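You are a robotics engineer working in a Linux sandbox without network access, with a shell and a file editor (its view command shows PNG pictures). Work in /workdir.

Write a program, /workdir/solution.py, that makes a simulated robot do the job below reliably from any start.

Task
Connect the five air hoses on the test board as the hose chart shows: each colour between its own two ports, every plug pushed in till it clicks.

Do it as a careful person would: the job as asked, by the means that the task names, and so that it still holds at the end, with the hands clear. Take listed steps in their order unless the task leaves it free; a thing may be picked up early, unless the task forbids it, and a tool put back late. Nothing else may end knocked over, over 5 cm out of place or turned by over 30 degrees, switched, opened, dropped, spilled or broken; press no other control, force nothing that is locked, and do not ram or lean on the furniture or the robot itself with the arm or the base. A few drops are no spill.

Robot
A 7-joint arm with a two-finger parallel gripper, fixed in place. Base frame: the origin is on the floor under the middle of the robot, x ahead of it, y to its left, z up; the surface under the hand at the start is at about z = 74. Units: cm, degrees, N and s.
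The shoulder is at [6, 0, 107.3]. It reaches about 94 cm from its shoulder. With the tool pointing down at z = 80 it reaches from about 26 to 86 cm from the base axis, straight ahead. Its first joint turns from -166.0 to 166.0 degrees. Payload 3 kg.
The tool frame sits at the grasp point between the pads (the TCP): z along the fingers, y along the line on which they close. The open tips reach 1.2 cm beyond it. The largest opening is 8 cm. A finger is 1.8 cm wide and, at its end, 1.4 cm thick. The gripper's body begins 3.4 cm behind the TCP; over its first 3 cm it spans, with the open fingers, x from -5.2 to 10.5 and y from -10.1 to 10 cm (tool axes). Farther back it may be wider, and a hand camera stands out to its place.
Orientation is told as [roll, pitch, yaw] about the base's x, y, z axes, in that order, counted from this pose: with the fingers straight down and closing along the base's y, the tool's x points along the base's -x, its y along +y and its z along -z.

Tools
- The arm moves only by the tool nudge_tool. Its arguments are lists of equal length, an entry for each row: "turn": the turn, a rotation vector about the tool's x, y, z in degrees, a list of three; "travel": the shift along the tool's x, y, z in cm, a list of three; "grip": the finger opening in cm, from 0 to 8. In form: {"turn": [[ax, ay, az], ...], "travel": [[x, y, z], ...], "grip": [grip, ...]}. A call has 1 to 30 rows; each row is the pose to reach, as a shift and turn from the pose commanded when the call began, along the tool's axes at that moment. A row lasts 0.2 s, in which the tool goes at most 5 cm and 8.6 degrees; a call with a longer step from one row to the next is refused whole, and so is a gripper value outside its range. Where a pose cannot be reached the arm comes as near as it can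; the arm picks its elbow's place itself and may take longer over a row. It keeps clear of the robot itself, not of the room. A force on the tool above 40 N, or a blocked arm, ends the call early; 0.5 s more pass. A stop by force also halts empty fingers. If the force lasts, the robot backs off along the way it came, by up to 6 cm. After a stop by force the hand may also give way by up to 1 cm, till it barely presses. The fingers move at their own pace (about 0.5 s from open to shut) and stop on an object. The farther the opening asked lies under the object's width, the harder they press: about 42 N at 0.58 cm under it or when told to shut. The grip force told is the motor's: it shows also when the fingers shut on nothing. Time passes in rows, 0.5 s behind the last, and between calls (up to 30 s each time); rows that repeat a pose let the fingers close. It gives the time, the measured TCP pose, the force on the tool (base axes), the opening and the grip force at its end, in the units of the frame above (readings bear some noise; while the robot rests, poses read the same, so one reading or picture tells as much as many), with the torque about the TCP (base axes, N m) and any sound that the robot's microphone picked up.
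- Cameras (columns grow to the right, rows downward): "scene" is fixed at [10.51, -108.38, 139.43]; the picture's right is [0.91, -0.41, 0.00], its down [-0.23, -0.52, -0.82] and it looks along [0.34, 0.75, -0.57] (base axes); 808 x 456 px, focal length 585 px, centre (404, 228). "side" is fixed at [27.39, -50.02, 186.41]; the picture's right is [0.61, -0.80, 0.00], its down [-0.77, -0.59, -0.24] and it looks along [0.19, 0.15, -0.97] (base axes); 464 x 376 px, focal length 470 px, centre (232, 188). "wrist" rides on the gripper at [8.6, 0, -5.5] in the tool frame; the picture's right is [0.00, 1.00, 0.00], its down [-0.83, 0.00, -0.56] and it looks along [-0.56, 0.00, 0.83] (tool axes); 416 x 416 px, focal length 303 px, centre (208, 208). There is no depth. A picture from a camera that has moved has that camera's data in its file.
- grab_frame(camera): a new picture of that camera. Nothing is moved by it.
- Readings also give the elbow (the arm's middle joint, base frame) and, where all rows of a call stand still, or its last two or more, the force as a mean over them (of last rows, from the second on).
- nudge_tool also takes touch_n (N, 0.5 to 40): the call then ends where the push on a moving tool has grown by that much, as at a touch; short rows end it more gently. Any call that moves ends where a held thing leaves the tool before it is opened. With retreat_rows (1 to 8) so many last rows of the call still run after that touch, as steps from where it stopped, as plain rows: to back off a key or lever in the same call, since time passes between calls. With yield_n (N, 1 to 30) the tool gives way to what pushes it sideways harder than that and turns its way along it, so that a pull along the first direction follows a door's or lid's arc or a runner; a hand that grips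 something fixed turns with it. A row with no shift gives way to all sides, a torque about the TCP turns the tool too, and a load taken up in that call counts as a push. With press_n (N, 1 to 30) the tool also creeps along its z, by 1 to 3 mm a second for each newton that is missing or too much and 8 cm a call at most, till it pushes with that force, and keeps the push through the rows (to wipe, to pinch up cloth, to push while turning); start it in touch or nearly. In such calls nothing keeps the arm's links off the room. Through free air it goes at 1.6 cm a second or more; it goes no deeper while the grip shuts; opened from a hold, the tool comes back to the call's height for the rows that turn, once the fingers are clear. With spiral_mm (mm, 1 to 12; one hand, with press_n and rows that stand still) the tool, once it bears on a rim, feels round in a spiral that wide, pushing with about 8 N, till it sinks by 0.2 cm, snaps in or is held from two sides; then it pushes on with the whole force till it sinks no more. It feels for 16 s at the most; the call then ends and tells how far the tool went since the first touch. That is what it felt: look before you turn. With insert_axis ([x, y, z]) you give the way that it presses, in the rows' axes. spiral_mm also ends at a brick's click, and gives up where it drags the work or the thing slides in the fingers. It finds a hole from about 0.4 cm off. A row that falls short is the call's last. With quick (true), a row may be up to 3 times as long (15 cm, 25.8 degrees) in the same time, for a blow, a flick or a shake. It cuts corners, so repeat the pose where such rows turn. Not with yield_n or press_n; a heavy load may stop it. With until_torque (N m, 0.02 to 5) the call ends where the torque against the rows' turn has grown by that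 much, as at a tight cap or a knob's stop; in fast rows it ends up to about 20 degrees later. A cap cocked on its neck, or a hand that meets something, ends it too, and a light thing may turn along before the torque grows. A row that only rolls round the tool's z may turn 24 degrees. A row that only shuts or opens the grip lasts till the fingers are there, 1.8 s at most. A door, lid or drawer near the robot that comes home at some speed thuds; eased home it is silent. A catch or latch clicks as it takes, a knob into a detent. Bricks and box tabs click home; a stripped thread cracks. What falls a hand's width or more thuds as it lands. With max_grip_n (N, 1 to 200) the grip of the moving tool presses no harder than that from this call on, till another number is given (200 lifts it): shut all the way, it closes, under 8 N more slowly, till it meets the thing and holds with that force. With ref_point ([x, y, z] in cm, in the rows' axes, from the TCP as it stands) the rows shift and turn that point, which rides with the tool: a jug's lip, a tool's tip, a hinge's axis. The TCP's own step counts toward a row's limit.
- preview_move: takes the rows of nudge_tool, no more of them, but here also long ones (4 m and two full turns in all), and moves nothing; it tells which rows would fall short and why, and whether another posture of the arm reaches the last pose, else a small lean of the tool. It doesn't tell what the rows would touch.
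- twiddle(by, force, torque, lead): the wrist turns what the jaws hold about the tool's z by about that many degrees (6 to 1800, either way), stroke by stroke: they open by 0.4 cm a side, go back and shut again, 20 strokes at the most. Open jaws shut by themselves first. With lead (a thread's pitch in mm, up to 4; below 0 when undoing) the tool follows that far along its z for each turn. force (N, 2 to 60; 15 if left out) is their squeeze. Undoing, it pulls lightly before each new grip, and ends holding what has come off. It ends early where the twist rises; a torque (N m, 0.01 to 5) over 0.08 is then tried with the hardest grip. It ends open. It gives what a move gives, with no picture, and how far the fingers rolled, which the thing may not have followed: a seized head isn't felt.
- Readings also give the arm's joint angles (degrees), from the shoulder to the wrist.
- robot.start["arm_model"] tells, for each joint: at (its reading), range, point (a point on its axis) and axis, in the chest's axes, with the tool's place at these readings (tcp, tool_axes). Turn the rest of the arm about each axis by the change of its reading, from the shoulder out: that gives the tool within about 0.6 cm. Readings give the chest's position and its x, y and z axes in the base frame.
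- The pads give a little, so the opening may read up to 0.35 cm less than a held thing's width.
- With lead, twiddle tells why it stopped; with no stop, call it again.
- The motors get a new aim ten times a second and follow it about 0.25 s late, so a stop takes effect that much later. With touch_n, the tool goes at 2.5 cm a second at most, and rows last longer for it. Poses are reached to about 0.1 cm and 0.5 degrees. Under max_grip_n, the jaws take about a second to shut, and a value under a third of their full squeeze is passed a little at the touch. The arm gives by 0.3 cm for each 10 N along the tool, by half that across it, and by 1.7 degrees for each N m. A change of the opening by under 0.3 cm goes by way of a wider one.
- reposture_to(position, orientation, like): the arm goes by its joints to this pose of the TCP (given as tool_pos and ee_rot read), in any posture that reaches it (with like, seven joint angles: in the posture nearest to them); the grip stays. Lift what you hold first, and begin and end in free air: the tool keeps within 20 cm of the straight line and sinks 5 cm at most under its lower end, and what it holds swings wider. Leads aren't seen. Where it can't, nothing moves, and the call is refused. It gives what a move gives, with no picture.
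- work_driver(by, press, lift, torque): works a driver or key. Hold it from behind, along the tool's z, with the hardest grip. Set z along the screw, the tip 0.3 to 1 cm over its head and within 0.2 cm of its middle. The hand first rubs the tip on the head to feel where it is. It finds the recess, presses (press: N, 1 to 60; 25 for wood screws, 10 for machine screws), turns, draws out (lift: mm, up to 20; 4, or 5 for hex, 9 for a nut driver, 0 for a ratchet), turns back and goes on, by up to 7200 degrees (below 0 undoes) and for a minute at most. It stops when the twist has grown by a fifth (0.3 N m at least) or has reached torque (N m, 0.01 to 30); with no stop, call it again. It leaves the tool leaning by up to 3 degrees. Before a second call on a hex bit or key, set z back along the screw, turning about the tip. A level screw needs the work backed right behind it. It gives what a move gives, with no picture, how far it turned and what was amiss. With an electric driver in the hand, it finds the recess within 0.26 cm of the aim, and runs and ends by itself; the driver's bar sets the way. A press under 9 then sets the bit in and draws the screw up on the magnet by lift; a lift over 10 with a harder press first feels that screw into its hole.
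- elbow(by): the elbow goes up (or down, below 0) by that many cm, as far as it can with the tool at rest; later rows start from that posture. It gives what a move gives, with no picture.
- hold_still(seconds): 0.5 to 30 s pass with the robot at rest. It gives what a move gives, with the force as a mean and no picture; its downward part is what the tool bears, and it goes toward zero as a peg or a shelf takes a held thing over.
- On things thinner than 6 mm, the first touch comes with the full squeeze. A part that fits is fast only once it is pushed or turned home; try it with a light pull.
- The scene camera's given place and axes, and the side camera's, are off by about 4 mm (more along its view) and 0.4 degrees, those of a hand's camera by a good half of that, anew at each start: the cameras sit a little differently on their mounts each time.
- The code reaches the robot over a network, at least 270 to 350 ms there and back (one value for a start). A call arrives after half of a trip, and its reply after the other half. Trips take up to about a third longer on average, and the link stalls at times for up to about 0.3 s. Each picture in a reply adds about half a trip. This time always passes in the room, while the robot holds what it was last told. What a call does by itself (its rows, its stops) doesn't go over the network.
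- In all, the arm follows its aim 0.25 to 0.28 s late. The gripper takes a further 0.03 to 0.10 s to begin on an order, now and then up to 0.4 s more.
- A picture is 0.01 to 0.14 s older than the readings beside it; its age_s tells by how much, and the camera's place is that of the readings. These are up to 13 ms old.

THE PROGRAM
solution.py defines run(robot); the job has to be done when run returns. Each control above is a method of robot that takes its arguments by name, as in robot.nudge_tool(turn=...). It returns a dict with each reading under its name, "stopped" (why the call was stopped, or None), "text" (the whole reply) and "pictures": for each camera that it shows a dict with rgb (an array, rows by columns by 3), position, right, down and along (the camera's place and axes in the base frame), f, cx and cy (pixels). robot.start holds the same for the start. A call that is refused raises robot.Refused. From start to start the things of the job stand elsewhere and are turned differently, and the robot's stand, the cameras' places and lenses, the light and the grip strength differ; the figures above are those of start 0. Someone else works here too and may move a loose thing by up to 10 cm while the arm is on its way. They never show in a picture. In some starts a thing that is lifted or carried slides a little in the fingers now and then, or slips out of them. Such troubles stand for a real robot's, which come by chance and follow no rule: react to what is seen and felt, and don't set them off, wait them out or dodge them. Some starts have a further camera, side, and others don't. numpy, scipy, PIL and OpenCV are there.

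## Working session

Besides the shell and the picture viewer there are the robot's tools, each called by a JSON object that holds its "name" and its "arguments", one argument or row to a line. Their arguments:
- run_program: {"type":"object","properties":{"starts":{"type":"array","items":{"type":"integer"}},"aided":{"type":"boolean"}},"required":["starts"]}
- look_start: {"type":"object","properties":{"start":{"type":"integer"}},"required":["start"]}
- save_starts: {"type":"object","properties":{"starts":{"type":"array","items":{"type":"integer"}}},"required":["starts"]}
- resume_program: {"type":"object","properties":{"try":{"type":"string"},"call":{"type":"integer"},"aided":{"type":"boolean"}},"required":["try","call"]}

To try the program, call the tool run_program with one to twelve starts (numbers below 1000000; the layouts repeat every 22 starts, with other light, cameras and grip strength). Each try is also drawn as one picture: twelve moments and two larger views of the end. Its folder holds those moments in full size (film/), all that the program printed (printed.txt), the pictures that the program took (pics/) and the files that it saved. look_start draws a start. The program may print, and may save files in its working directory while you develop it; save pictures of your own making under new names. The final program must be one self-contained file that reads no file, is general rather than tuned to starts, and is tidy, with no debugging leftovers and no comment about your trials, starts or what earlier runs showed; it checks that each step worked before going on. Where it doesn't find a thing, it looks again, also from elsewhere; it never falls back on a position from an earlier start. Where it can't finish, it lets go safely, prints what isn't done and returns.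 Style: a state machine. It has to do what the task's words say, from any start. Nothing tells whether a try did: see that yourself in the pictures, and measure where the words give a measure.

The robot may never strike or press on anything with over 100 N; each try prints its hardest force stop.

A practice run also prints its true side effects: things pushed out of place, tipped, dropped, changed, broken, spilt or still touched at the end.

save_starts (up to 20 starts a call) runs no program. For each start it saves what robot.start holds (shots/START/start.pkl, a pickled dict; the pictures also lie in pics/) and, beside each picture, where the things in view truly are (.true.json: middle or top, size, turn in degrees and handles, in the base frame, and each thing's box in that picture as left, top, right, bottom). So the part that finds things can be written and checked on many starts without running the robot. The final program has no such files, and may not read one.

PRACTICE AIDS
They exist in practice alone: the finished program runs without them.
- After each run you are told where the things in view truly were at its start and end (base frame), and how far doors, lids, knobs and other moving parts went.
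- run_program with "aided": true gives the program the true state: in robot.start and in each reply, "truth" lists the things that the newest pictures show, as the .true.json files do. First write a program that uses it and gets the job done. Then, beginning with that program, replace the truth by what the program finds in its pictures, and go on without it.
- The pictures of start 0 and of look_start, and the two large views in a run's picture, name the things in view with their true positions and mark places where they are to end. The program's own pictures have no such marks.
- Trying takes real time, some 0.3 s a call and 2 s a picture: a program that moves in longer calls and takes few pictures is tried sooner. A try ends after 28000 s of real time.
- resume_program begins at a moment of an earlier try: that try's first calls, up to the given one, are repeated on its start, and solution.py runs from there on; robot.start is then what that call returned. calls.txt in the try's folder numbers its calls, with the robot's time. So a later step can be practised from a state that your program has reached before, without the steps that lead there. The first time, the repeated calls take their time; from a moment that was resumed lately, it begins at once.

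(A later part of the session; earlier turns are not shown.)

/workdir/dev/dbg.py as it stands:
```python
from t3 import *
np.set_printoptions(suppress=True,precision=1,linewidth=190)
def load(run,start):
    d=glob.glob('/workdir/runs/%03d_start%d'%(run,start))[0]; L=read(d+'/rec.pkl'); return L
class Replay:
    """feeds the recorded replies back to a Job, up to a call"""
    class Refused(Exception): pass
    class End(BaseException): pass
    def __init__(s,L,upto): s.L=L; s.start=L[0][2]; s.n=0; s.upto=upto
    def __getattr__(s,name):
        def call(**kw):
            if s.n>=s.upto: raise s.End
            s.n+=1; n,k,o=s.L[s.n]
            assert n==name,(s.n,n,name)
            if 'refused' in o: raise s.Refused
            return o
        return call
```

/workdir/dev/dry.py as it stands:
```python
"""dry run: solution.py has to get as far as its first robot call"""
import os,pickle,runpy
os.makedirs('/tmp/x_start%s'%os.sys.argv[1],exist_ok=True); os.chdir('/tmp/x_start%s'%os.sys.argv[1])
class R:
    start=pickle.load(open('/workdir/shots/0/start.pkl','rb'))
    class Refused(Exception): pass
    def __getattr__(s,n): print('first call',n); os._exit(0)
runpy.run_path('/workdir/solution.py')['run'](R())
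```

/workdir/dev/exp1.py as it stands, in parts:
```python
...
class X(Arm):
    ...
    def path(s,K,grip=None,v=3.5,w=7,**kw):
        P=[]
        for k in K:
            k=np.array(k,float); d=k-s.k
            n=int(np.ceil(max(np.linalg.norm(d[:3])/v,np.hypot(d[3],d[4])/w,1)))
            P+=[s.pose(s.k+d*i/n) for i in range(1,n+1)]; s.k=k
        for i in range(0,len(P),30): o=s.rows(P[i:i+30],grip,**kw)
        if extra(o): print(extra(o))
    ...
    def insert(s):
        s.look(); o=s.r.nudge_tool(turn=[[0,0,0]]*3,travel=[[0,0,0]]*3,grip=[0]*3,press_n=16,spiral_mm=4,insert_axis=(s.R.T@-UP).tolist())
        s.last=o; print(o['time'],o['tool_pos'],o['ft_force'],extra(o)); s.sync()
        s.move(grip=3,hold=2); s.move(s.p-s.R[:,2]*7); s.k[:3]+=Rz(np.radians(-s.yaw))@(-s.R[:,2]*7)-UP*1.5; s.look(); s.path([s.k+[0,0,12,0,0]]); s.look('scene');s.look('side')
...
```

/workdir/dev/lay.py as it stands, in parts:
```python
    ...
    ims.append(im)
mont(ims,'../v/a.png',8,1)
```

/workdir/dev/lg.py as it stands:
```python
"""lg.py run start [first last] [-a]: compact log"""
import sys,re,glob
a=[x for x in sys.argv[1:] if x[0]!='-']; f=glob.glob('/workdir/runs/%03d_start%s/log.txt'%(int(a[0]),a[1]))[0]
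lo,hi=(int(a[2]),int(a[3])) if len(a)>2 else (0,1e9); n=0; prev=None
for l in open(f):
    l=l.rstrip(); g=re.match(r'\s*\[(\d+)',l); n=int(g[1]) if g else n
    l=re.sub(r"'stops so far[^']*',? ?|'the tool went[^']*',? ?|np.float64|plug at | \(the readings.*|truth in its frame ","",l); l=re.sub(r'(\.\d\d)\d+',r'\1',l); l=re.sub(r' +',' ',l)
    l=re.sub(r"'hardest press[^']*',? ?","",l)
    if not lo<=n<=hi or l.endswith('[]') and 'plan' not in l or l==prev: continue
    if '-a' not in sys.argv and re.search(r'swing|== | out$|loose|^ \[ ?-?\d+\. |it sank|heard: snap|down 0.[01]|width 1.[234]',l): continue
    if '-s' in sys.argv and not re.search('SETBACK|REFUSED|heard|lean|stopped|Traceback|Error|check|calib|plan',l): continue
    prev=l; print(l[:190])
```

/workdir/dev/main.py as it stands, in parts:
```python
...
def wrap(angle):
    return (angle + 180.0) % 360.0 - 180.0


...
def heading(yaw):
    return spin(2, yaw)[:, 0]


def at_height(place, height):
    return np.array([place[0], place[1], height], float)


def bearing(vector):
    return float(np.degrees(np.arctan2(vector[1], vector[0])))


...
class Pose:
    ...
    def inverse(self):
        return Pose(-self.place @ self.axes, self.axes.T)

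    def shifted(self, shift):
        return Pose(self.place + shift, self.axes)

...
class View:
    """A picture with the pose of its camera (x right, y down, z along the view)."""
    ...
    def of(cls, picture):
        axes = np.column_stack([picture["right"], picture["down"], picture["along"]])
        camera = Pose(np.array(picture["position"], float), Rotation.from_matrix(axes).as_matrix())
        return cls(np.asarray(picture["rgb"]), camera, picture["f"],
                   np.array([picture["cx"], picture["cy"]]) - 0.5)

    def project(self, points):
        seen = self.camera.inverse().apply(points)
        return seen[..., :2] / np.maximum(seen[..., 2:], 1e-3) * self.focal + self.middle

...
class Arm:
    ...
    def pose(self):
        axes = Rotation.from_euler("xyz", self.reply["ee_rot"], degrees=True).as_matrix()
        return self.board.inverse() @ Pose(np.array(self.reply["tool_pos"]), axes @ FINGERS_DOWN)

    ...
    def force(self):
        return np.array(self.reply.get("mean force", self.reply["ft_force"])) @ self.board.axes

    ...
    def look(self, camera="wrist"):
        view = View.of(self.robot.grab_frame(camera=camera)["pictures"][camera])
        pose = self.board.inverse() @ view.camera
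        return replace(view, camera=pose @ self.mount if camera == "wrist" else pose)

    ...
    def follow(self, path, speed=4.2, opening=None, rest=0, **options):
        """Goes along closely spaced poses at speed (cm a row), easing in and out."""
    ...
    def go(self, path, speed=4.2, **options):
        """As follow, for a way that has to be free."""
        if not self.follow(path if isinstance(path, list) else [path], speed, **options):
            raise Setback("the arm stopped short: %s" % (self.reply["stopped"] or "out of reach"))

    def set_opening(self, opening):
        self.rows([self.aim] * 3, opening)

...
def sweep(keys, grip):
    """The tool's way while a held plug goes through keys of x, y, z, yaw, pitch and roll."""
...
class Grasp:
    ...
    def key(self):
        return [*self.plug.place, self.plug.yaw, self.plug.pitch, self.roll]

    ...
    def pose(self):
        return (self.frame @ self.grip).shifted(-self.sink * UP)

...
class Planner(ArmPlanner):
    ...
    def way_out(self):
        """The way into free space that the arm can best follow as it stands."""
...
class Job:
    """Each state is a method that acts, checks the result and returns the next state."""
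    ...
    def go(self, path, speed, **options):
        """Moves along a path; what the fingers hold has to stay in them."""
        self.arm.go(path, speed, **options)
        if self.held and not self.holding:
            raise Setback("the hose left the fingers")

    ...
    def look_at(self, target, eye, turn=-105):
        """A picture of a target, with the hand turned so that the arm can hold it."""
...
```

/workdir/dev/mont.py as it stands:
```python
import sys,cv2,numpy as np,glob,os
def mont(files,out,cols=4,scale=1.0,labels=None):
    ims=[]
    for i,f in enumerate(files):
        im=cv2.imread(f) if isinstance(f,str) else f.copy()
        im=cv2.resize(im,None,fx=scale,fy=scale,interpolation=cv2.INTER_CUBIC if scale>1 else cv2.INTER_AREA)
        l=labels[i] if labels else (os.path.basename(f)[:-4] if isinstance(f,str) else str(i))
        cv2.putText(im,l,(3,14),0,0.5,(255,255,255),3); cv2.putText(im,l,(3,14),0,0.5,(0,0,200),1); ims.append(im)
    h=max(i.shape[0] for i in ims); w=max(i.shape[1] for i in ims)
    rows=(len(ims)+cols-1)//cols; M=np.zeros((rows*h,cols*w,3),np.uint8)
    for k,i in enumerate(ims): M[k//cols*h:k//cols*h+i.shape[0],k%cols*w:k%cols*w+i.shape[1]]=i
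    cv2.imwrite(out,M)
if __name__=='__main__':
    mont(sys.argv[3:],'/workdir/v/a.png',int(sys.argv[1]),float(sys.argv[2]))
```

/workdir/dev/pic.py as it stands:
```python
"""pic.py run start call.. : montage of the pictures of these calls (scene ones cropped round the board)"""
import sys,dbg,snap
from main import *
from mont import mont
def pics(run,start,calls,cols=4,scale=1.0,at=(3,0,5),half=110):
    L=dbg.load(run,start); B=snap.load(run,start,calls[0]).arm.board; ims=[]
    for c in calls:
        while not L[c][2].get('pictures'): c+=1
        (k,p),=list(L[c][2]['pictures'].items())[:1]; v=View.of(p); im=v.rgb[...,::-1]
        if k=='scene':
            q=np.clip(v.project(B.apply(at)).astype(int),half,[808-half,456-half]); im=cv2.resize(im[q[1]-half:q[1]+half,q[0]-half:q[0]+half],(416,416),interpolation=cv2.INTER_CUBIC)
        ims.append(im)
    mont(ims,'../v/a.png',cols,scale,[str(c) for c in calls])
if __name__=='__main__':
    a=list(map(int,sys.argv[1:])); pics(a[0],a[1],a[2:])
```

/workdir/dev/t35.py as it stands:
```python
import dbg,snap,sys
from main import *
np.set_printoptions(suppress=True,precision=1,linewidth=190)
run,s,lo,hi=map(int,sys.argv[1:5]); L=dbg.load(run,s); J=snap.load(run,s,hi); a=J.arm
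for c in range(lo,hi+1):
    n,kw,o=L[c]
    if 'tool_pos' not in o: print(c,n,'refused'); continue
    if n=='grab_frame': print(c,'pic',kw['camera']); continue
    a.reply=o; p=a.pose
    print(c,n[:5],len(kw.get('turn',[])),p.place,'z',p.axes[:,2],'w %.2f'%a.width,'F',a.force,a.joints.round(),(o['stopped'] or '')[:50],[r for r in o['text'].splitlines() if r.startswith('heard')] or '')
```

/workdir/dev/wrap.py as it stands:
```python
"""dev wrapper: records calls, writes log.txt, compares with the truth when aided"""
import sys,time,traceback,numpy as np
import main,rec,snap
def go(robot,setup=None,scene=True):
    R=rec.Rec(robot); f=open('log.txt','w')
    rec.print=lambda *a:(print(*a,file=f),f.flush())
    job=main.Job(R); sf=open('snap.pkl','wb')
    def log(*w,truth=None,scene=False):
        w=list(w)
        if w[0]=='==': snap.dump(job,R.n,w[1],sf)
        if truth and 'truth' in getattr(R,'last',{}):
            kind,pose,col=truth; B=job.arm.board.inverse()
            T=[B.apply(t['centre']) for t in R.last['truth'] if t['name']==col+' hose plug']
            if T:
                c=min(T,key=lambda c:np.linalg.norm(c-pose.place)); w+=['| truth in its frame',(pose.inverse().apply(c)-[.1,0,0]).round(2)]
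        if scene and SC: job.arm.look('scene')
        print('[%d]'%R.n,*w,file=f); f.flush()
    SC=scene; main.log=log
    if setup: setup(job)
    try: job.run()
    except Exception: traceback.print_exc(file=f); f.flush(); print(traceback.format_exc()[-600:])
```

View /workdir/v/a.png

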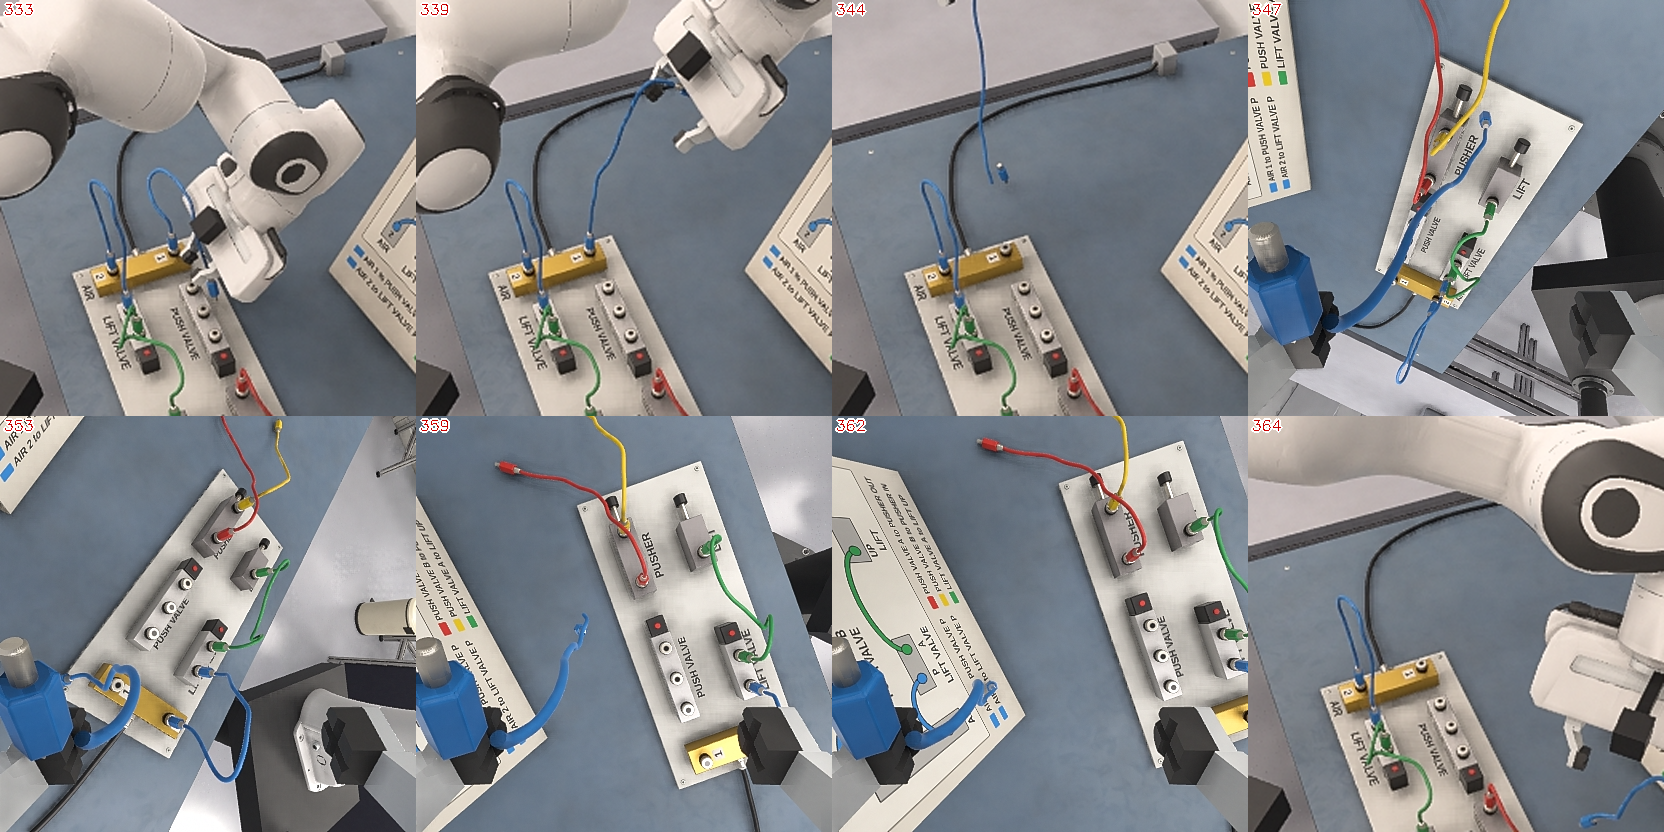

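```bash
cd /workdir/dev; export OMP_NUM_THREADS=1; python lg.py 30 18 26 260 | cut -c1-170 | grep -v "stopped in row.*held thing.*'\]$" | sed 's/; the commanded.*//' | head -70
```

```text
[26] calibration 8 42 [0.49 2.51 0.01] [-0.07 0.16 -0.09]
[35] plan ['yellow [13.1 2.4 0.6]', 'yellow [ 8.8 35.9 0.6]'] ('yellow [ 8.8 35.9 0.6]', (-9.0), (1.66)) []
[40] close [ 8.8 35.98 0.65] 97.9 0.0 0.97 0.0 True | [ 0.02 -0.01 0.04]
[40] grasp 1.66 0.0 0 42.0 [-0.45 0. 0.96] [ 0. -1. 0.] 3.2
[44] held 0.08 0.11 1.36 | [0.07 0.01 0.08]
[46] SETBACK the arm stopped short: stopped in row 8: the held thing left the tool
[57] plan ['yellow [13.3 2.7 0.6]', 'yellow [ 8.8 36. 0.6]'] ('yellow [ 8.8 36. 0.6]', (-5.7), (5.0)) []
[62] close [ 8.49 35.88 0.65] 100.8 0.0 0.97 0.0 True | [ 0.02 -0.02 0.04]
[62] grasp 1.66 0.0 0 42.0 [-0.45 0. 0.96] [ 0. -1. 0.] 3.2
[66] held 0.18 0.2 1.36 | [ 0.08 -0.03 0.04]
[68] SETBACK the arm stopped short: stopped in row 8: the held thing left the tool
[79] plan ['yellow [13.4 2.6 1.1]', 'yellow [ 8.5 35.9 0.6]'] ('yellow [13.4 2.6 1.1]', (-6.6), (4.66)) []
[85] close [13.42 2.71 0.65] -91.7 0.0 0.96 0.0 True | [ 0.01 -0.01 -0.06]
[86] SETBACK cannot get at the yellow [13.4 2.7 0.6]
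[99] plan ['yellow [13.4 2.7 0.6]', 'yellow [ 8.5 35.9 0.6]'] ('yellow hose at [ 9.7 32. 0.2]', (-4.0), (7.33)) ['yellow [15. 40. 0.6]']
[105] close [ 9.54 31.97 0.25] 95.3 0.0 0.97 4.0 True | [3.95 0.18 0.44]
[105] grasp 7.33 0.0 0 90.0 [0. 0. 1.1] [ 0. -1. 0.] 3.2
[109] width 0.4 31.4
 [110 nudge_tool t=196.0] ['stopped in row 5: the force on the tool passed its limit at 59 N
[111] SETBACK the arm stopped short: stopped in row 5: the force on the tool passed its limit at 59 N
 [112 nudge_tool t=198.2] ['stopped in row 3: the force on the tool passed its limit at 46 N
[113] SETBACK the arm stopped short: stopped in row 3: the force on the tool passed its limit at 46 N
[126] plan ['yellow [13.4 2.7 0.6]', 'yellow [10.5 35.4 1.1]'] ('yellow hose at [10.6 30. 0.2]', (-1.9), (7.83)) ['yellow [15. 40. 0.6]']
[133] close [10.52 29.96 0.25] 85.4 0.0 0.93 5.5 True | [5.42 0.47 0.74]
[133] grasp 7.83 0.0 0 90.0 [0. 0. 1.1] [ 0. -1. 0.] 3.2
[136] width 0.01 23.8
[137] SETBACK the fingers missed the yellow hose at [10.5 30. 0.2]
 [138 nudge_tool t=250.4] ["stopped in row 4: the force on the tool changed by as much as was asked
[152] plan ['yellow [13.4 2.7 0.6]', 'yellow [10.7 35.4 1. ]'] ('yellow [10.7 35.4 1. ]', (-9.1), (1.66)) []
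[157] close [10.67 35.43 0.99] 92.3 17.7 0.96 0.0 True | [-0.04 -0.02 0.03]
[157] grasp 1.66 0.0 0 42.0 [-0.45 0. 0.96] [ 0. -1. 0.] 3.2
[161] held 0.04 0.11 1.38 | [-0.03 0.02 0. ]
[163] SETBACK the arm stopped short: stopped in row 10: the held thing left the tool
[174] plan ['green [23.6 5.8 0.6]', 'green [27.2 40.1 0.6]'] ('green [27.2 40.1 0.6]', (-9.7), (1.66)) []
[179] close [27.19 40.14 0.65] 83.4 0.0 0.97 0.0 True | [-0.04 0.01 -0.06]
[179] grasp 1.66 0.0 0 42.0 [-0.45 0. 0.96] [ 0. -1. 0.] 3.2
[183] held 0.04 0.17 1.36 | [0.04 0.05 0.05]
[185] lay green [ -7.7 -35.6 0.9] -87.5
[188] held 0.02 0.11 1.35 | [ 0.02 -0.01 0.02]
[190] pushed [0.04 0.06 1.19] aside 0.07 tip 0.10 tail 0.09 True [ 0.3 -0.6 5.7] 374.8
[194] stands [0.01 0.03 1.11] 0.91 | [-0.15 -0.05 0.01]
 [195 nudge_tool t=382.4] ["out of reach, approached as far as the arm can: row 7 (row 7: the arm would meet the robot's body; short by 2.3 cm and 0.0 degrees)"]
[196] SETBACK the arm stopped short: out of reach
[208] plan ['blue [26.3 -1.2 0.6]', 'blue [33.7 32.1 0.6]'] ('blue [33.7 32.1 0.6]', (-6.9), (1.66)) []
[213] close [33.66 32.06 0.65] 66.3 0.0 0.97 0.0 True | [ 0.09 -0.06 -0.06]
[213] grasp 1.66 0.0 0 42.0 [-0.45 0. 0.96] [ 0. -1. 0.] 3.2
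[217] held -0.02 0.04 1.37 | [ 0. -0.02 -0.1 ]
[219] lay blue [15.4 28. 0.9] 10.0
[222] held -0.04 None 1.33 | [-0.04 0.02 -0.05]
[224] pushed [ 0.01 -0.1 1.25] aside 0.10 tip 0.10 tail 0.04 True [-0.7 0.3 5.8] 459.5
[228] stands [-0.02 0. 1.11] 0.95 | [-0.15 -0.02 0.03]
[236] plan ['blue [17.8 25.2 0.9]'] ('blue [17.8 25.2 0.9]', (-0.7), (8.33)) []
[241] close [17.82 25.24 1.09] 12.1 17.6 0.96 0.0 True | [-0.01 -0.06 -0.07]
[241] grasp 0.0 0.0 0 46.0 [-0.45 0. 0.75] [ 0. -1. 0.] 3.2
[245] held -0.02 -0.05 1.38 | [-0.02 -0.06 -0.1 ]
[248] SETBACK practice drop
 [250 nudge_tool t=520.1] ["stopped in row 6: the force on the tool changed by as much as was asked
 [252 nudge_tool t=523.9] ["stopped in row 2: the force on the tool changed by as much as was asked
 [254 nudge_tool t=526.8] ["stopped in row 2: the force on the tool changed by as much as was asked
```

```bash
cd /workdir/dev; export OMP_NUM_THREADS=1; python t35.py 30 18 41 48 | cut -c1-170;  python t35.py 30 18 106 115 | cut -c1-170; python t35.py 30 18 134 141 | cut -c1-170; python -c "
import pic
pic.pics(30,18,[40,44,46,66,105,111,133,137],at=(8,25,3),half=70)"
```

```text
41 nudge 5 [ 8.8 35.6  3.9] z [-0.1  0.7 -0.7] w 3.22 F [-0.  -0.3 -0.2] [ 35.  63.  57. 128.  -8.  26.  80.]  
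42 nudge 7 [ 8.8 35.5  1.6] z [-0.1  0.7 -0.7] w 3.22 F [-0.1 -0.2  0.8] [ 37.  65.  55. 126.  -9.  25.  78.]  
43 nudge 3 [ 8.8 35.5  1.6] z [-0.1  0.7 -0.7] w 1.36 F [-0.2 -0.1  0.2] [ 37.  65.  55. 126.  -9.  25.  78.]  
44 grab_frame refused
45 nudge 21 [ 9.3 32.5 15.2] z [-0.1  0.5 -0.9] w 0.00 F [-0.3  1.2  0.8] [ 30.  38.  68. 133.  -7.  34.  91.] stopped in row 8: the held thing left the tool; th ['heard:
46 grab_frame refused
47 nudge 7 [10.  26.8 27.4] z [-0.1  0.5 -0.9] w 0.00 F [-0.5 -0.  -0.3] [  6.  32.  89. 128.  -1.  53.  88.]  
48 grab_frame refused
106 nudge 5 [ 9.5 32.   3.5] z [-0. -0. -1.] w 3.16 F [0.2 0.  0.1] [ 98.  29.   5. 130.  -8.  22. 106.]  
107 nudge 8 [ 9.6 32.   1.2] z [-0. -0. -1.] w 3.14 F [-1.8 -0.   3.3] [101.  32.   3. 129.  -5.  19. 103.]  
108 nudge 2 [ 9.5 32.   1.2] z [-0. -0. -1.] w 3.16 F [-0.3 -0.   0.3] [101.  32.   3. 129.  -5.  19. 103.]  
109 nudge 3 [ 9.6 31.9  1.2] z [-0. -0. -1.] w 0.40 F [ 0.  -0.6 -0.1] [101.  32.   3. 129.  -5.  19. 103.]  
110 nudge 21 [ 9.4 29.5  6.6] z [-0. -0. -1.] w 0.40 F [ 0.  -1.9  1. ] [100.  24.   2. 132.  -6.  26. 103.] stopped in row 5: the force on the tool passed its 
111 grab_frame refused
112 nudge 16 [ 8.9 28.4  7.5] z [-0. -0. -1.] w 0.40 F [-0.1 -3.1 -4.7] [ 98.  22.   3. 133.  -5.  28. 101.] stopped in row 3: the force on the tool passed its 
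113 grab_frame refused
114 nudge 3 [ 9.  28.3  7.4] z [-0. -0. -1.] w 3.21 F [-0.  -0.  -0.2] [ 98.  22.   3. 133.  -5.  28. 101.]  
115 nudge 9 [ 9.2 28.6 26. ] z [-0. -0. -1.] w 3.21 F [ 0.5 -0.2 -0.2] [ 95.   1.   6. 128.  -2.  53.  99.]  
134 nudge 6 [10.4 29.9  3.6] z [-0.  0. -1.] w 3.17 F [0.1 0.1 0. ] [118.  30. -14. 129.  18.  23.  94.]  
135 nudge 8 [10.6 30.   1.2] z [ 0. -0. -1.] w 3.17 F [0.1 0.3 0.7] [117.  34. -12. 128.  19.  20.  93.]  
136 nudge 3 [10.6 30.   1.2] z [ 0. -0. -1.] w 0.01 F [ 0.  -0.   0.2] [117.  34. -12. 128.  19.  20.  93.]  
137 grab_frame refused
138 nudge 11 [10.5 29.7  8.7] z [ 0. -0. -1.] w 0.01 F [-0.6 -1.5 -3.4] [120.  23. -17. 131.  13.  28.  97.] stopped in row 4: the force on the tool changed by 
139 nudge 3 [10.6 29.7  8.5] z [ 0. -0. -1.] w 8.01 F [-0.3 -0.  -0.2] [120.  23. -17. 131.  14.  28.  97.]  
140 nudge 8 [10.6 30.  26.2] z [ 0. -0. -1.] w 8.01 F [ 0.1  0.2 -0.1] [121.   2. -19. 127.   1.  51. 106.]  
141 grab_frame refused
```

View /workdir/v/a.png

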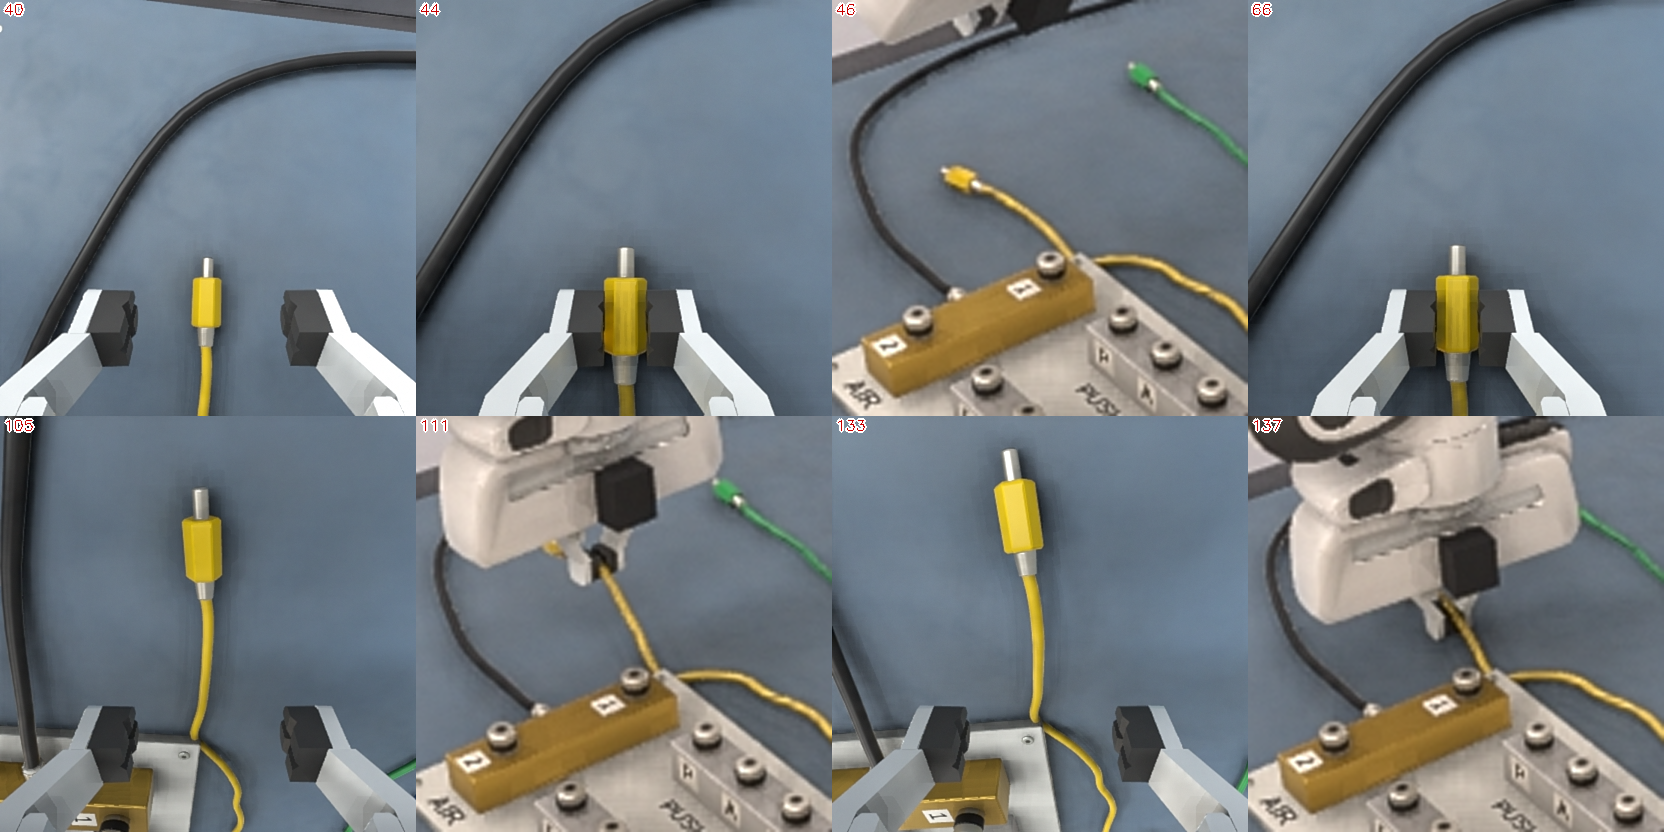

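```bash
cd /workdir/dev; export OMP_NUM_THREADS=1; cat > t36.py <<'EOF'
import dbg,snap,sys
from main import *
from mont import mont
L=dbg.load(30,18); J=snap.load(30,18,60); a=J.arm; ims=[]; names=[]
for c in list(range(0,64))+[100,101,102,103,104,105,130,131,132,133]:
    n,kw,o=L[c]
    if n=='grab_frame' and kw['camera']=='wrist':
        v=View.of(o['pictures']['wrist']); v=replace(v,camera=a.board.inverse()@v.camera@a.mount)
        q=v.project(np.array([10,23,.3])); d=np.linalg.norm(v.camera.place-[10,23,0])
        if 30<q.min() and q.max()<386:
            h=int(4*v.focal/d); im=cv2.getRectSubPix(v.rgb,(2*h,2*h),tuple(map(float,q)))
            ims.append((d,cv2.resize(im[...,::-1],(320,320),interpolation=cv2.INTER_CUBIC),'%d %s'%(c,v.camera.place.round())))
ims.sort(key=lambda x:x[0]); print([x[2] for x in ims])
mont([x[1] for x in ims[:10]],'../v/a.png',5,1.0,[x[2] for x in ims[:10]])
EOF
python t36.py; cat > t37.py <<'EOF'
import json,glob,pickle,numpy as np
for s in range(22):
    T=[]
    for f in glob.glob('/workdir/shots/%d/pics/*scene*.true.json'%s):
        T=json.load(open(f))
    if isinstance(T,dict): T=T.get('things',T)
    print(s,[(t['name'][0],round(t['centre'][2],2)) for t in T if 'air hose' in t['name']])
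EOF
python t37.py; ls /workdir/shots/18 /workdir/shots/18/pics
```

```text
['131 [17. 33. 15.]', '133 [12. 38. 12.]', '103 [15. 36. 16.]', '105 [ 9. 40. 12.]', '32 [16. 19. 47.]', '54 [16. 19. 47.]', '26 [ 9. 34. 47.]', '23 [21. 31. 47.]', '29 [ 4. 36. 47.]', '51 [ 4. 36. 47.]', '35 [ 8.  3. 47.]', '57 [ 8.  2. 47.]', '20 [20.  2. 47.]']
0 [('b', 74.4), ('b', 74.4), ('r', 74.4), ('y', 74.4), ('g', 74.4)]
1 [('b', 74.4), ('b', 74.5), ('r', 74.4), ('y', 74.4), ('g', 74.3)]
2 [('b', 74.4), ('b', 74.6), ('r', 74.4), ('y', 74.4), ('g', 74.3)]
3 [('b', 74.4), ('b', 74.4), ('r', 74.4), ('y', 74.4), ('g', 74.4)]
4 [('b', 74.4), ('b', 74.4), ('r', 74.4), ('y', 74.4), ('g', 74.4)]
5 [('b', 74.4), ('b', 74.4), ('r', 74.4), ('y', 74.4), ('g', 74.4)]
6 [('b', 74.4), ('b', 74.4), ('r', 74.4), ('y', 74.4), ('g', 74.4)]
7 [('b', 74.4), ('b', 74.4), ('r', 74.4), ('y', 74.4), ('g', 74.4)]
8 [('b', 74.4), ('b', 74.4), ('r', 74.4), ('y', 74.4), ('g', 74.4)]
9 [('b', 74.5), ('b', 74.4), ('r', 74.4), ('y', 74.4), ('g', 74.4)]
10 [('b', 74.4), ('b', 74.4), ('r', 74.4), ('y', 74.4), ('g', 74.4)]
11 [('b', 74.4), ('b', 74.4), ('r', 74.4), ('y', 74.4), ('g', 74.4)]
12 [('b', 74.4), ('b', 74.4), ('r', 74.4), ('y', 74.4), ('g', 74.4)]
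13 [('b', 74.4), ('b', 74.4), ('r', 74.4), ('y', 74.4), ('g', 74.4)]
14 [('b', 74.5), ('b', 74.4), ('r', 74.4), ('y', 74.4), ('g', 74.4)]
15 [('b', 74.4), ('b', 74.4), ('r', 74.4), ('y', 74.4), ('g', 74.4)]
16 [('b', 74.4), ('b', 74.4), ('r', 74.4), ('y', 74.4), ('g', 74.4)]
17 [('b', 74.4), ('b', 74.4), ('r', 74.4), ('y', 74.4), ('g', 74.4)]
18 [('b', 74.4), ('b', 74.4), ('r', 74.4), ('y', 74.6), ('g', 74.4)]
19 [('b', 75.0), ('b', 74.4), ('r', 74.4), ('y', 74.8), ('g', 74.4)]
20 [('b', 74.4), ('b', 74.4), ('r', 74.4), ('y', 74.4), ('g', 74.4)]
21 [('b', 74.4), ('b', 74.4), ('r', 74.4), ('y', 74.4), ('g', 74.4)]
/workdir/shots/18:
pics
start.pkl

/workdir/shots/18/pics:
000_scene.json
000_scene.png
000_scene.true.json
000_side.json
000_side.png
000_side.true.json
000_wrist.json
000_wrist.png
000_wrist.true.json
```

View /workdir/v/a.png

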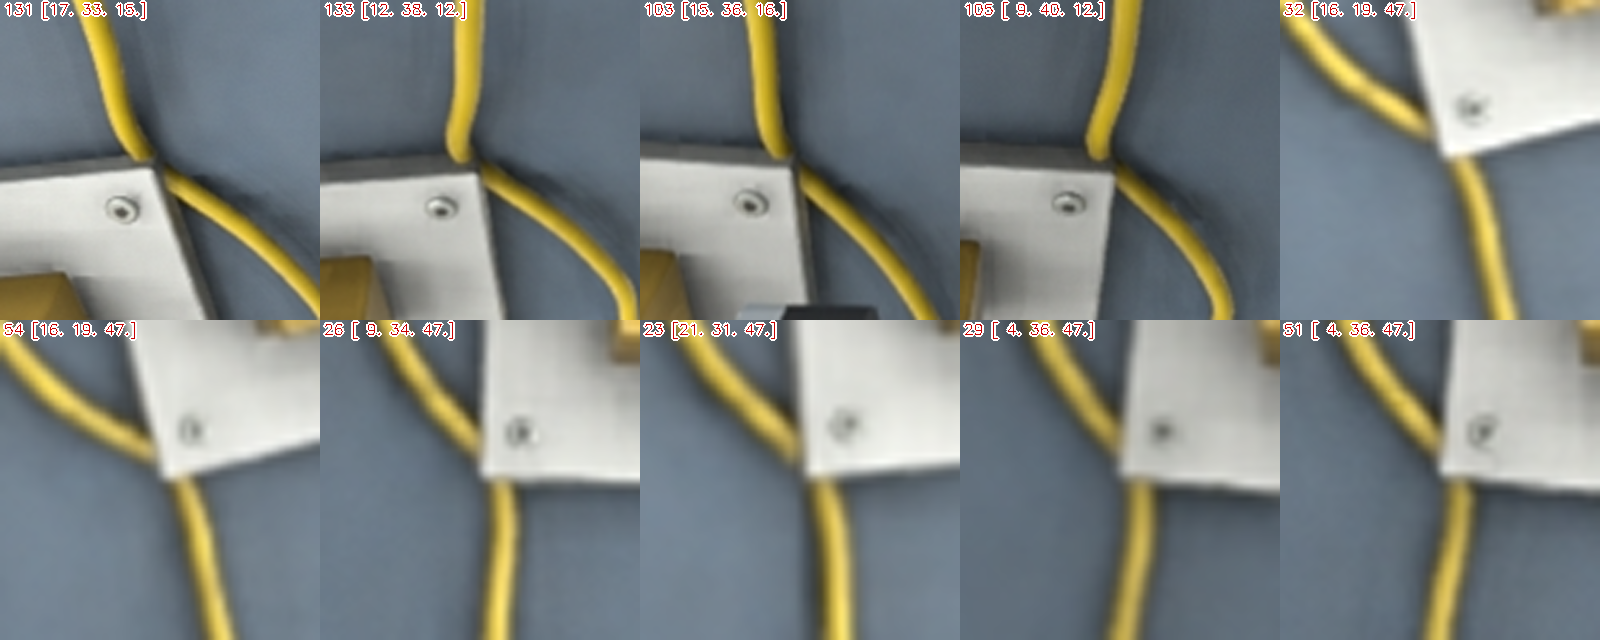

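```bash
cd /workdir/dev; export OMP_NUM_THREADS=1; cat > ../solution.py <<'EOF'
import sys,os; sys.path.insert(0,'/workdir/dev')
import wrap,main
from main import *
def run(robot):
    B={18:45,40:10,62:-25}[int(os.getcwd().split('start')[-1])]
    def carry(self):
        a=self.arm; g=self.held; corner=np.array([10,23,0.])
        off=g.plug.place-corner; R=np.linalg.norm(off[:2])
        keys=[g.key]+[[*at_height(corner+(R-3)*heading(b),2.5),*g.key[3:]] for b in np.linspace(bearing(off),B,6)]
        print(a.follow(sweep(keys,g.grip),2,touch_n=7),a.pose.place.round(1),a.force.round(1))
        for limit in (6,10,12,12):
            ok=a.follow([a.aim.shifted(6*heading(B))],0.3,touch_n=limit); print(limit,ok,a.pose.place.round(1),a.force.round(1),a.width,a.reply['stopped'] and a.reply['stopped'][:60]); a.look('scene')
            if ok or a.width<.5: break
        a.set_opening(3.2); self.held=None; a.follow(self.planner.way_out(),2.5); self.look_at((10,23,0),(14,24,37))
        return None
    main.Job.carry=carry
    wrap.go(robot)
EOF
python -u dry.py 18; python lg.py 30 16 26 520 | cut -c1-150 | sed 's/; the commanded.*//' | grep -v "check [A-Z0-9 ]* 1.[012]\| held \| grasp \| lay " | head -60
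```

```text
[26] calibration 8 39 [ 0.43 1.6 -0.02] [0.05 0.15 0.23]
[35] plan ['yellow [14.9 10.2 0.6]', 'yellow [16.8 44.7 0.6]'] ('yellow [14.9 10.2 0.6]', (-6.1), (5.0)) []
[40] close [14.89 10.16 0.65] -92.6 0.0 0.97 0.0 True | [ 0.05 0.09 -0.03]
[51] pushed [ 0.14 -0. 1.25] aside 0.06 tip 0.10 tail 0.05 True [-0.1 0.4 5.9] 107.6
 [52 nudge_tool t=110.1] ['heard: pop']
 [53 nudge_tool t=111.9] ["stopped in row 5: the force on the tool changed by as much as was asked
[53] practice pop 1 [-0.01 0.04 0.98 ]
[57] stands [-0.05 0.01 1.36] -0.35 | [ 2.07 -3.31 0.12]
[72] check PUSHER IN 1.62 0.6
[78] SETBACK the fingers do not hold the plug's body
[89] plan ['green [23.4 1.4 0.6]', 'green [28.1 35.6 0.6]'] ('green [28.1 35.6 0.6]', (-2.0), (5.0)) []
[94] close [28.11 35.56 0.65] 81.8 0.0 0.97 0.0 True | [-0.05 -0.05 -0.03]
[105] pushed [ 0.07 -0.03 1.23] aside -0.00 tip 0.10 tail 0.01 True [ 1. -0.5 5.9] 249.0
 [106 nudge_tool t=251.5] ['heard: pop']
 [107 nudge_tool t=253.1] ["stopped in row 4: the force on the tool changed by as much as was asked
[107] practice pop 2 [ 0.02 -0.04 0.96 ]
[111] stands [-0.01 -0. 1.16] -0.17 | [ 4.67 -3.19 -4.32]
[127] check PUSHER IN 1.8 0.58
[136] plan ['yellow [ 5. -18.9 4.1]', 'yellow [ -2.6 -51.1 0.6]'] ('yellow [ 5. -18.9 4.1]', (-8.8), (0.0)) []
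[141] close [ 4.99 -18.96 4.86] 85.7 5.8 0.97 0.0 True | [-0.12 -0.08 -0.04]
[152] pushed [-0.06 -0.37 1.29] aside -0.36 tip 0.10 tail 0.05 True [-0.6 -0.1 6.7] 355.6
[156] stands [ 0.08 -0. 1.15] 0.86 | [-0.13 0.01 -0.01]
[167] plan ['green [-10.3 -45.3 0.6]', 'green [ -9. -12.5 1.7]'] ('green [-10.3 -45.3 0.6]', (-7.8), (1.66)) []
[173] close [-10.34 -45.39 0.65] -83.9 0.0 0.97 0.0 True | [ 0.02 0.11 -0.03]
[185] pushed [0.19 0.11 1.18] aside 0.17 tip 0.10 tail 0.09 True [ 0.2 -0.3 6.9] 450.6
[189] stands [ 0.12 -0.03 1.17] 0.84 | [-0.11 -0.07 0.05]
[200] plan ['blue [18.2 2.2 0.6]', 'blue [19.3 36.8 0.6]'] ('blue [19.3 36.8 0.6]', (-8.8), (1.66)) []
[207] close [19.38 36.75 0.65] 88.9 0.0 0.96 0.0 True | [-0.05 0.02 -0.03]
[218] pushed [ 0.09 -0.09 1.29] aside 0.09 tip 0.10 tail -0.04 True [ 1.2 -0. 6.1] 538.5
[222] stands [-0.03 0. 1.18] 0.94 | [-0.11 0. 0.1 ]
[230] plan ['blue [17.4 26.2 0.8]'] ('blue [17.4 26.2 0.8]', (-4.1), (0.0)) []
[235] close [17.4 26.12 0.96] 18.2 7.5 0.91 0.0 True | [-0.08 -0.13 0.05]
[243] pushed [0.31 0.18 1.23] aside 0.35 tip 0.10 tail -0.07 True [ 0.3 -0.4 6.3] 608.8
 [244 nudge_tool t=611.2] ['heard: pop']
 [245 nudge_tool t=612.9] ["stopped in row 4: the force on the tool changed by as much as was asked
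[245] practice pop 3 [-0.02 0.03 0.97 ]
[249] stands [-0. -0. 5.19] 0.0 | [ 3.5 -8.09 0.07]
[279] plan ['blue [ 4.4 35.8 1. ]'] ('blue [ 4.4 35.8 1. ]', (2.6), (6.33)) ['blue [11.9 30. 0.6]']
[284] close [ 4.56 35.81 1.11] 56.6 11.0 0.91 0.0 True | [-0.14 0.08 -0.1 ]
[285] SETBACK cannot get at the blue [ 4.6 35.8 1.1]
[294] plan ['blue [ 4.6 35.8 1.1]'] ('blue [ 4.6 35.8 1.1]', (4.0), (4.66)) []
[299] close [ 4.52 35.75 1.1 ] 59.3 18.7 0.96 0.0 True | [-0.05 0.08 -0.07]
[307] pushed [ 0.17 -0.06 1.24] aside 0.14 tip -0.12 tail -0.17 True [ 1. -1.5 5.3] 742.0
[311] stands [ 0.04 -0.06 1.18] 0.94 | [-0.11 -0.03 0.03]
[320] plan ['green [-15.8 -31.2 0.6]'] ('green [-15.8 -31.2 0.6]', (-10.7), (1.66)) ['green [ -6.7 -34.7 0.6]']
[325] close [-15.81 -31.17 0.65] -161.7 0.0 0.97 0.0 True | [-0.04 0.12 0.07]
[339] plan ['green [-10.5 -32.6 0.6]'] ('green [-10.5 -32.6 0.6]', (-6.9), (1.66)) ['green [ -6.7 -34.7 0.6]']
[344] close [-10.56 -32.62 0.84] -129.0 1.8 0.97 0.0 True | [ 0.03 0.14 -0.12]
[358] plan ['green [ -7.1 -33.5 0.6]'] ('green [ -7.1 -33.5 0.6]', (-9.2), (3.33)) ['green [-13.2 -33.3 0.6]']
[363] close [ -7.18 -33.45 0.65] -118.7 0.0 0.96 0.0 True | [0.1 0.17 0.07]
[377] plan ['green [-12.2 -31.5 0.6]'] ('green [-12.2 -31.5 0.6]', (-7.9), (1.66)) ['green [ -6.7 -34.7 0.6]']
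[382] close [-12.23 -31.52 0.65] -135.9 0.0 0.97 0.0 True | [0.02 0.13 0.07]
[396] plan ['green [ -7.2 -33.3 0.6]'] None []
[411] plan ['green [ -7.2 -33.4 0.6]'] None []
[432] plan ['green [ -7.2 -33.3 0.6]'] None []
[444] arch [(18.70, [-5.9, -20.9, 11.1], -83, 2), (16.70, [-5.7, -22.8, 10.5], -89, 41), (14.70, [-5.7, -24.0, 8.9], -89, 56), (12.70, [-5.6, -25.1, 7
[449] close [ -5.1 -28.41 2.25] -94.9 51.4 0.0 6.70 True | [ 4.38 -1.68 3.15]
[452] width 0.38 44.8
[463] plan ['green [ -6.2 -31.5 0.6]'] None []
[478] plan ['green [ -6.1 -31.4 0.9]'] ('green [ -6.1 -31.4 0.9]', (-5.7), (0.0)) []Traceback (most recent call last):
  File "/workdir/dev/dry.py", line 8, in <module>
    runpy.run_path('/workdir/solution.py')['run'](R())
    ~~~~~~~~~~~~~~~~~~~~~~~~~~~~~~~~~~~~~~~~~~~~~^^^^^
  File "/workdir/solution.py", line 17, in run
    wrap.go(robot)
    ^^^^^^^
AttributeError: 'function' object has no attribute 'go'
```

{"name": "run_program", "arguments": {
  "starts": [18,40,62],
  "aided": true
}}

```text
start 18: the program crashed; ended at 0 s after 0 calls; force stops 0; side effects: none; picture: runs/031_start18/film.png
truly, at the start (base frame, cm): blue air hose middle [49.3, 56.5, 74.4]; blue hose plug middle [31.9, 56.0, 74.7], turned 88.0 degrees; blue hose plug middle [66.7, 56.8, 74.6], turned 91.0 degrees; blue air hose middle [8.7, 69.9, 74.4]; blue hose plug middle [-7.7, 75.3, 74.6], turned 65.0 degrees; blue hose plug middle [25.9, 67.8, 74.6], turned 88.0 degrees; red air hose middle [37.6, 55.6, 74.4]; red hose plug middle [20.6, 59.4, 74.6], turned 78.0 degrees; red hose plug middle [54.5, 51.7, 74.6], turned 77.0 degrees; yellow air hose middle [5.2, 53.0, 74.6]; yellow hose plug middle [-11.6, 50.3, 74.7], turned 93.0 degrees; yellow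 hose plug middle [22.2, 54.6, 74.7], turned 88.0 degrees; green air hose middle [1.6, 67.0, 74.4]; green hose plug middle [-15.7, 68.7, 74.6], turned 85.0 degrees; green hose plug middle [18.8, 65.1, 74.6], turned 83.0 degrees
truly, at the end (base frame, cm): blue air hose middle [49.3, 56.5, 74.4]; blue hose plug middle [31.9, 56.0, 74.7], turned 88.0 degrees; blue hose plug middle [66.7, 56.8, 74.6], turned 91.0 degrees; blue air hose middle [8.7, 69.9, 74.4]; blue hose plug middle [-7.7, 75.3, 74.6], turned 65.0 degrees; blue hose plug middle [25.9, 67.8, 74.6], turned 88.0 degrees; red air hose middle [37.6, 55.6, 74.4]; red hose plug middle [20.6, 59.4, 74.6], turned 78.0 degrees; red hose plug middle [54.5, 51.7, 74.6], turned 77.0 degrees; yellow air hose middle [5.2, 53.0, 74.6]; yellow hose plug middle [-11.6, 50.3, 74.7], turned 93.0 degrees; yellow hose plug middle [22.2, 54.6, 74.7], turned 88.0 degrees; green air hose middle [1.6, 67.0, 74.4]; green hose plug middle [-15.7, 68.7, 74.6], turned 85.0 degrees; green hose plug middle [18.8, 65.1, 74.6], turned 83.0 degrees
Traceback (most recent call last):
  File "solution.py", line 17, in run
    wrap.go(robot)
    ^^^^^^^
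AttributeError: 'function' object has no attribute 'go'

start 40: the program crashed; ended at 0 s after 0 calls; force stops 0; side effects: none; picture: runs/031_start40/film.png
truly, at the start (base frame, cm): blue air hose middle [49.3, 56.5, 74.4]; blue hose plug middle [31.9, 56.0, 74.7], turned 88.0 degrees; blue hose plug middle [66.7, 56.8, 74.6], turned 91.0 degrees; blue air hose middle [8.7, 69.9, 74.4]; blue hose plug middle [-7.7, 75.3, 74.6], turned 65.0 degrees; blue hose plug middle [25.9, 67.8, 74.6], turned 88.0 degrees; red air hose middle [37.6, 55.6, 74.4]; red hose plug middle [20.6, 59.4, 74.6], turned 78.0 degrees; red hose plug middle [54.5, 51.7, 74.6], turned 77.0 degrees; yellow air hose middle [5.2, 53.0, 74.6]; yellow hose plug middle [-11.6, 50.3, 74.7], turned 93.0 degrees; yellow hose plug middle [22.2, 54.6, 74.7], turned 88.0 degrees; green air hose middle [1.6, 67.0, 74.4]; green hose plug middle [-15.7, 68.7, 74.6], turned 85.0 degrees; green hose plug middle [18.8, 65.1, 74.6], turned 83.0 degrees; hose chart middle [30.0, 83.8, 87.3], turned -6.0 degrees
truly, at the end (base frame, cm): blue air hose middle [49.3, 56.5, 74.4]; blue hose plug middle [31.9, 56.0, 74.7], turned 88.0 degrees; blue hose plug middle [66.7, 56.8, 74.6], turned 91.0 degrees; blue air hose middle [8.7, 69.9, 74.4]; blue hose plug middle [-7.7, 75.3, 74.6], turned 65.0 degrees; blue hose plug middle [25.9, 67.8, 74.6], turned 88.0 degrees; red air hose middle [37.6, 55.6, 74.4]; red hose plug middle [20.6, 59.4, 74.6], turned 78.0 degrees; red hose plug middle [54.5, 51.7, 74.6], turned 77.0 degrees; yellow air hose middle [5.2, 53.0, 74.6]; yellow hose plug middle [-11.6, 50.3, 74.7], turned 93.0 degrees; yellow hose plug middle [22.2, 54.6, 74.7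], turned 88.0 degrees; green air hose middle [1.6, 67.0, 74.4]; green hose plug middle [-15.7, 68.7, 74.6], turned 85.0 degrees; green hose plug middle [18.8, 65.1, 74.6], turned 83.0 degrees; hose chart middle [30.0, 83.8, 87.3], turned -6.0 degrees
Traceback (most recent call last):
  File "solution.py", line 17, in run
    wrap.go(robot)
    ^^^^^^^
AttributeError: 'function' object has no attribute 'go'

start 62: the program crashed; ended at 0 s after 0 calls; force stops 0; side effects: none; picture: runs/031_start62/film.png
truly, at the start (base frame, cm): blue air hose middle [49.3, 56.5, 74.4]; blue hose plug middle [31.9, 56.0, 74.7], turned 88.0 degrees; blue hose plug middle [66.7, 56.8, 74.6], turned 91.0 degrees; blue air hose middle [8.7, 69.9, 74.4]; blue hose plug middle [-7.7, 75.3, 74.6], turned 65.0 degrees; blue hose plug middle [25.9, 67.8, 74.6], turned 88.0 degrees; red air hose middle [37.6, 55.6, 74.4]; red hose plug middle [20.6, 59.4, 74.6], turned 78.0 degrees; red hose plug middle [54.5, 51.7, 74.6], turned 77.0 degrees; yellow air hose middle [5.2, 53.0, 74.6]; yellow hose plug middle [-11.6, 50.3, 74.7], turned 93.0 degrees; yellow hose plug middle [22.2, 54.6, 74.7], turned 88.0 degrees; green air hose middle [1.6, 67.0, 74.4]; green hose plug middle [-15.7, 68.7, 74.6], turned 85.0 degrees; green hose plug middle [18.8, 65.1, 74.6], turned 83.0 degrees
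truly, at the end (base frame, cm): blue air hose middle [49.3, 56.5, 74.4]; blue hose plug middle [31.9, 56.0, 74.7], turned 88.0 degrees; blue hose plug middle [66.7, 56.8, 74.6], turned 91.0 degrees; blue air hose middle [8.7, 69.9, 74.4]; blue hose plug middle [-7.7, 75.3, 74.6], turned 65.0 degrees; blue hose plug middle [25.9, 67.8, 74.6], turned 88.0 degrees; red air hose middle [37.6, 55.6, 74.4]; red hose plug middle [20.6, 59.4, 74.6], turned 78.0 degrees; red hose plug middle [54.5, 51.7, 74.6], turned 77.0 degrees; yellow air hose middle [5.2, 53.0, 74.6]; yellow hose plug middle [-11.6, 50.3, 74.7], turned 93.0 degrees; yellow hose plug middle [22.2, 54.6, 74.7], turned 88.0 degrees; green air hose middle [1.6, 67.0, 74.4]; green hose plug middle [-15.7, 68.7, 74.6], turned 85.0 degrees; green hose plug middle [18.8, 65.1, 74.6], turned 83.0 degrees
Traceback (most recent call last):
  File "solution.py", line 17, in run
    wrap.go(robot)
    ^^^^^^^
AttributeError: 'function' object has no attribute 'go'
```

```bash
cd /workdir/dev; export OMP_NUM_THREADS=1; sed -i 's/^import wrap,main/import wrap as W,main/; s/    wrap.go(robot)/    W.go(robot)/' ../solution.py; python -u dry.py 18
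```

```text
first call grab_frame
```

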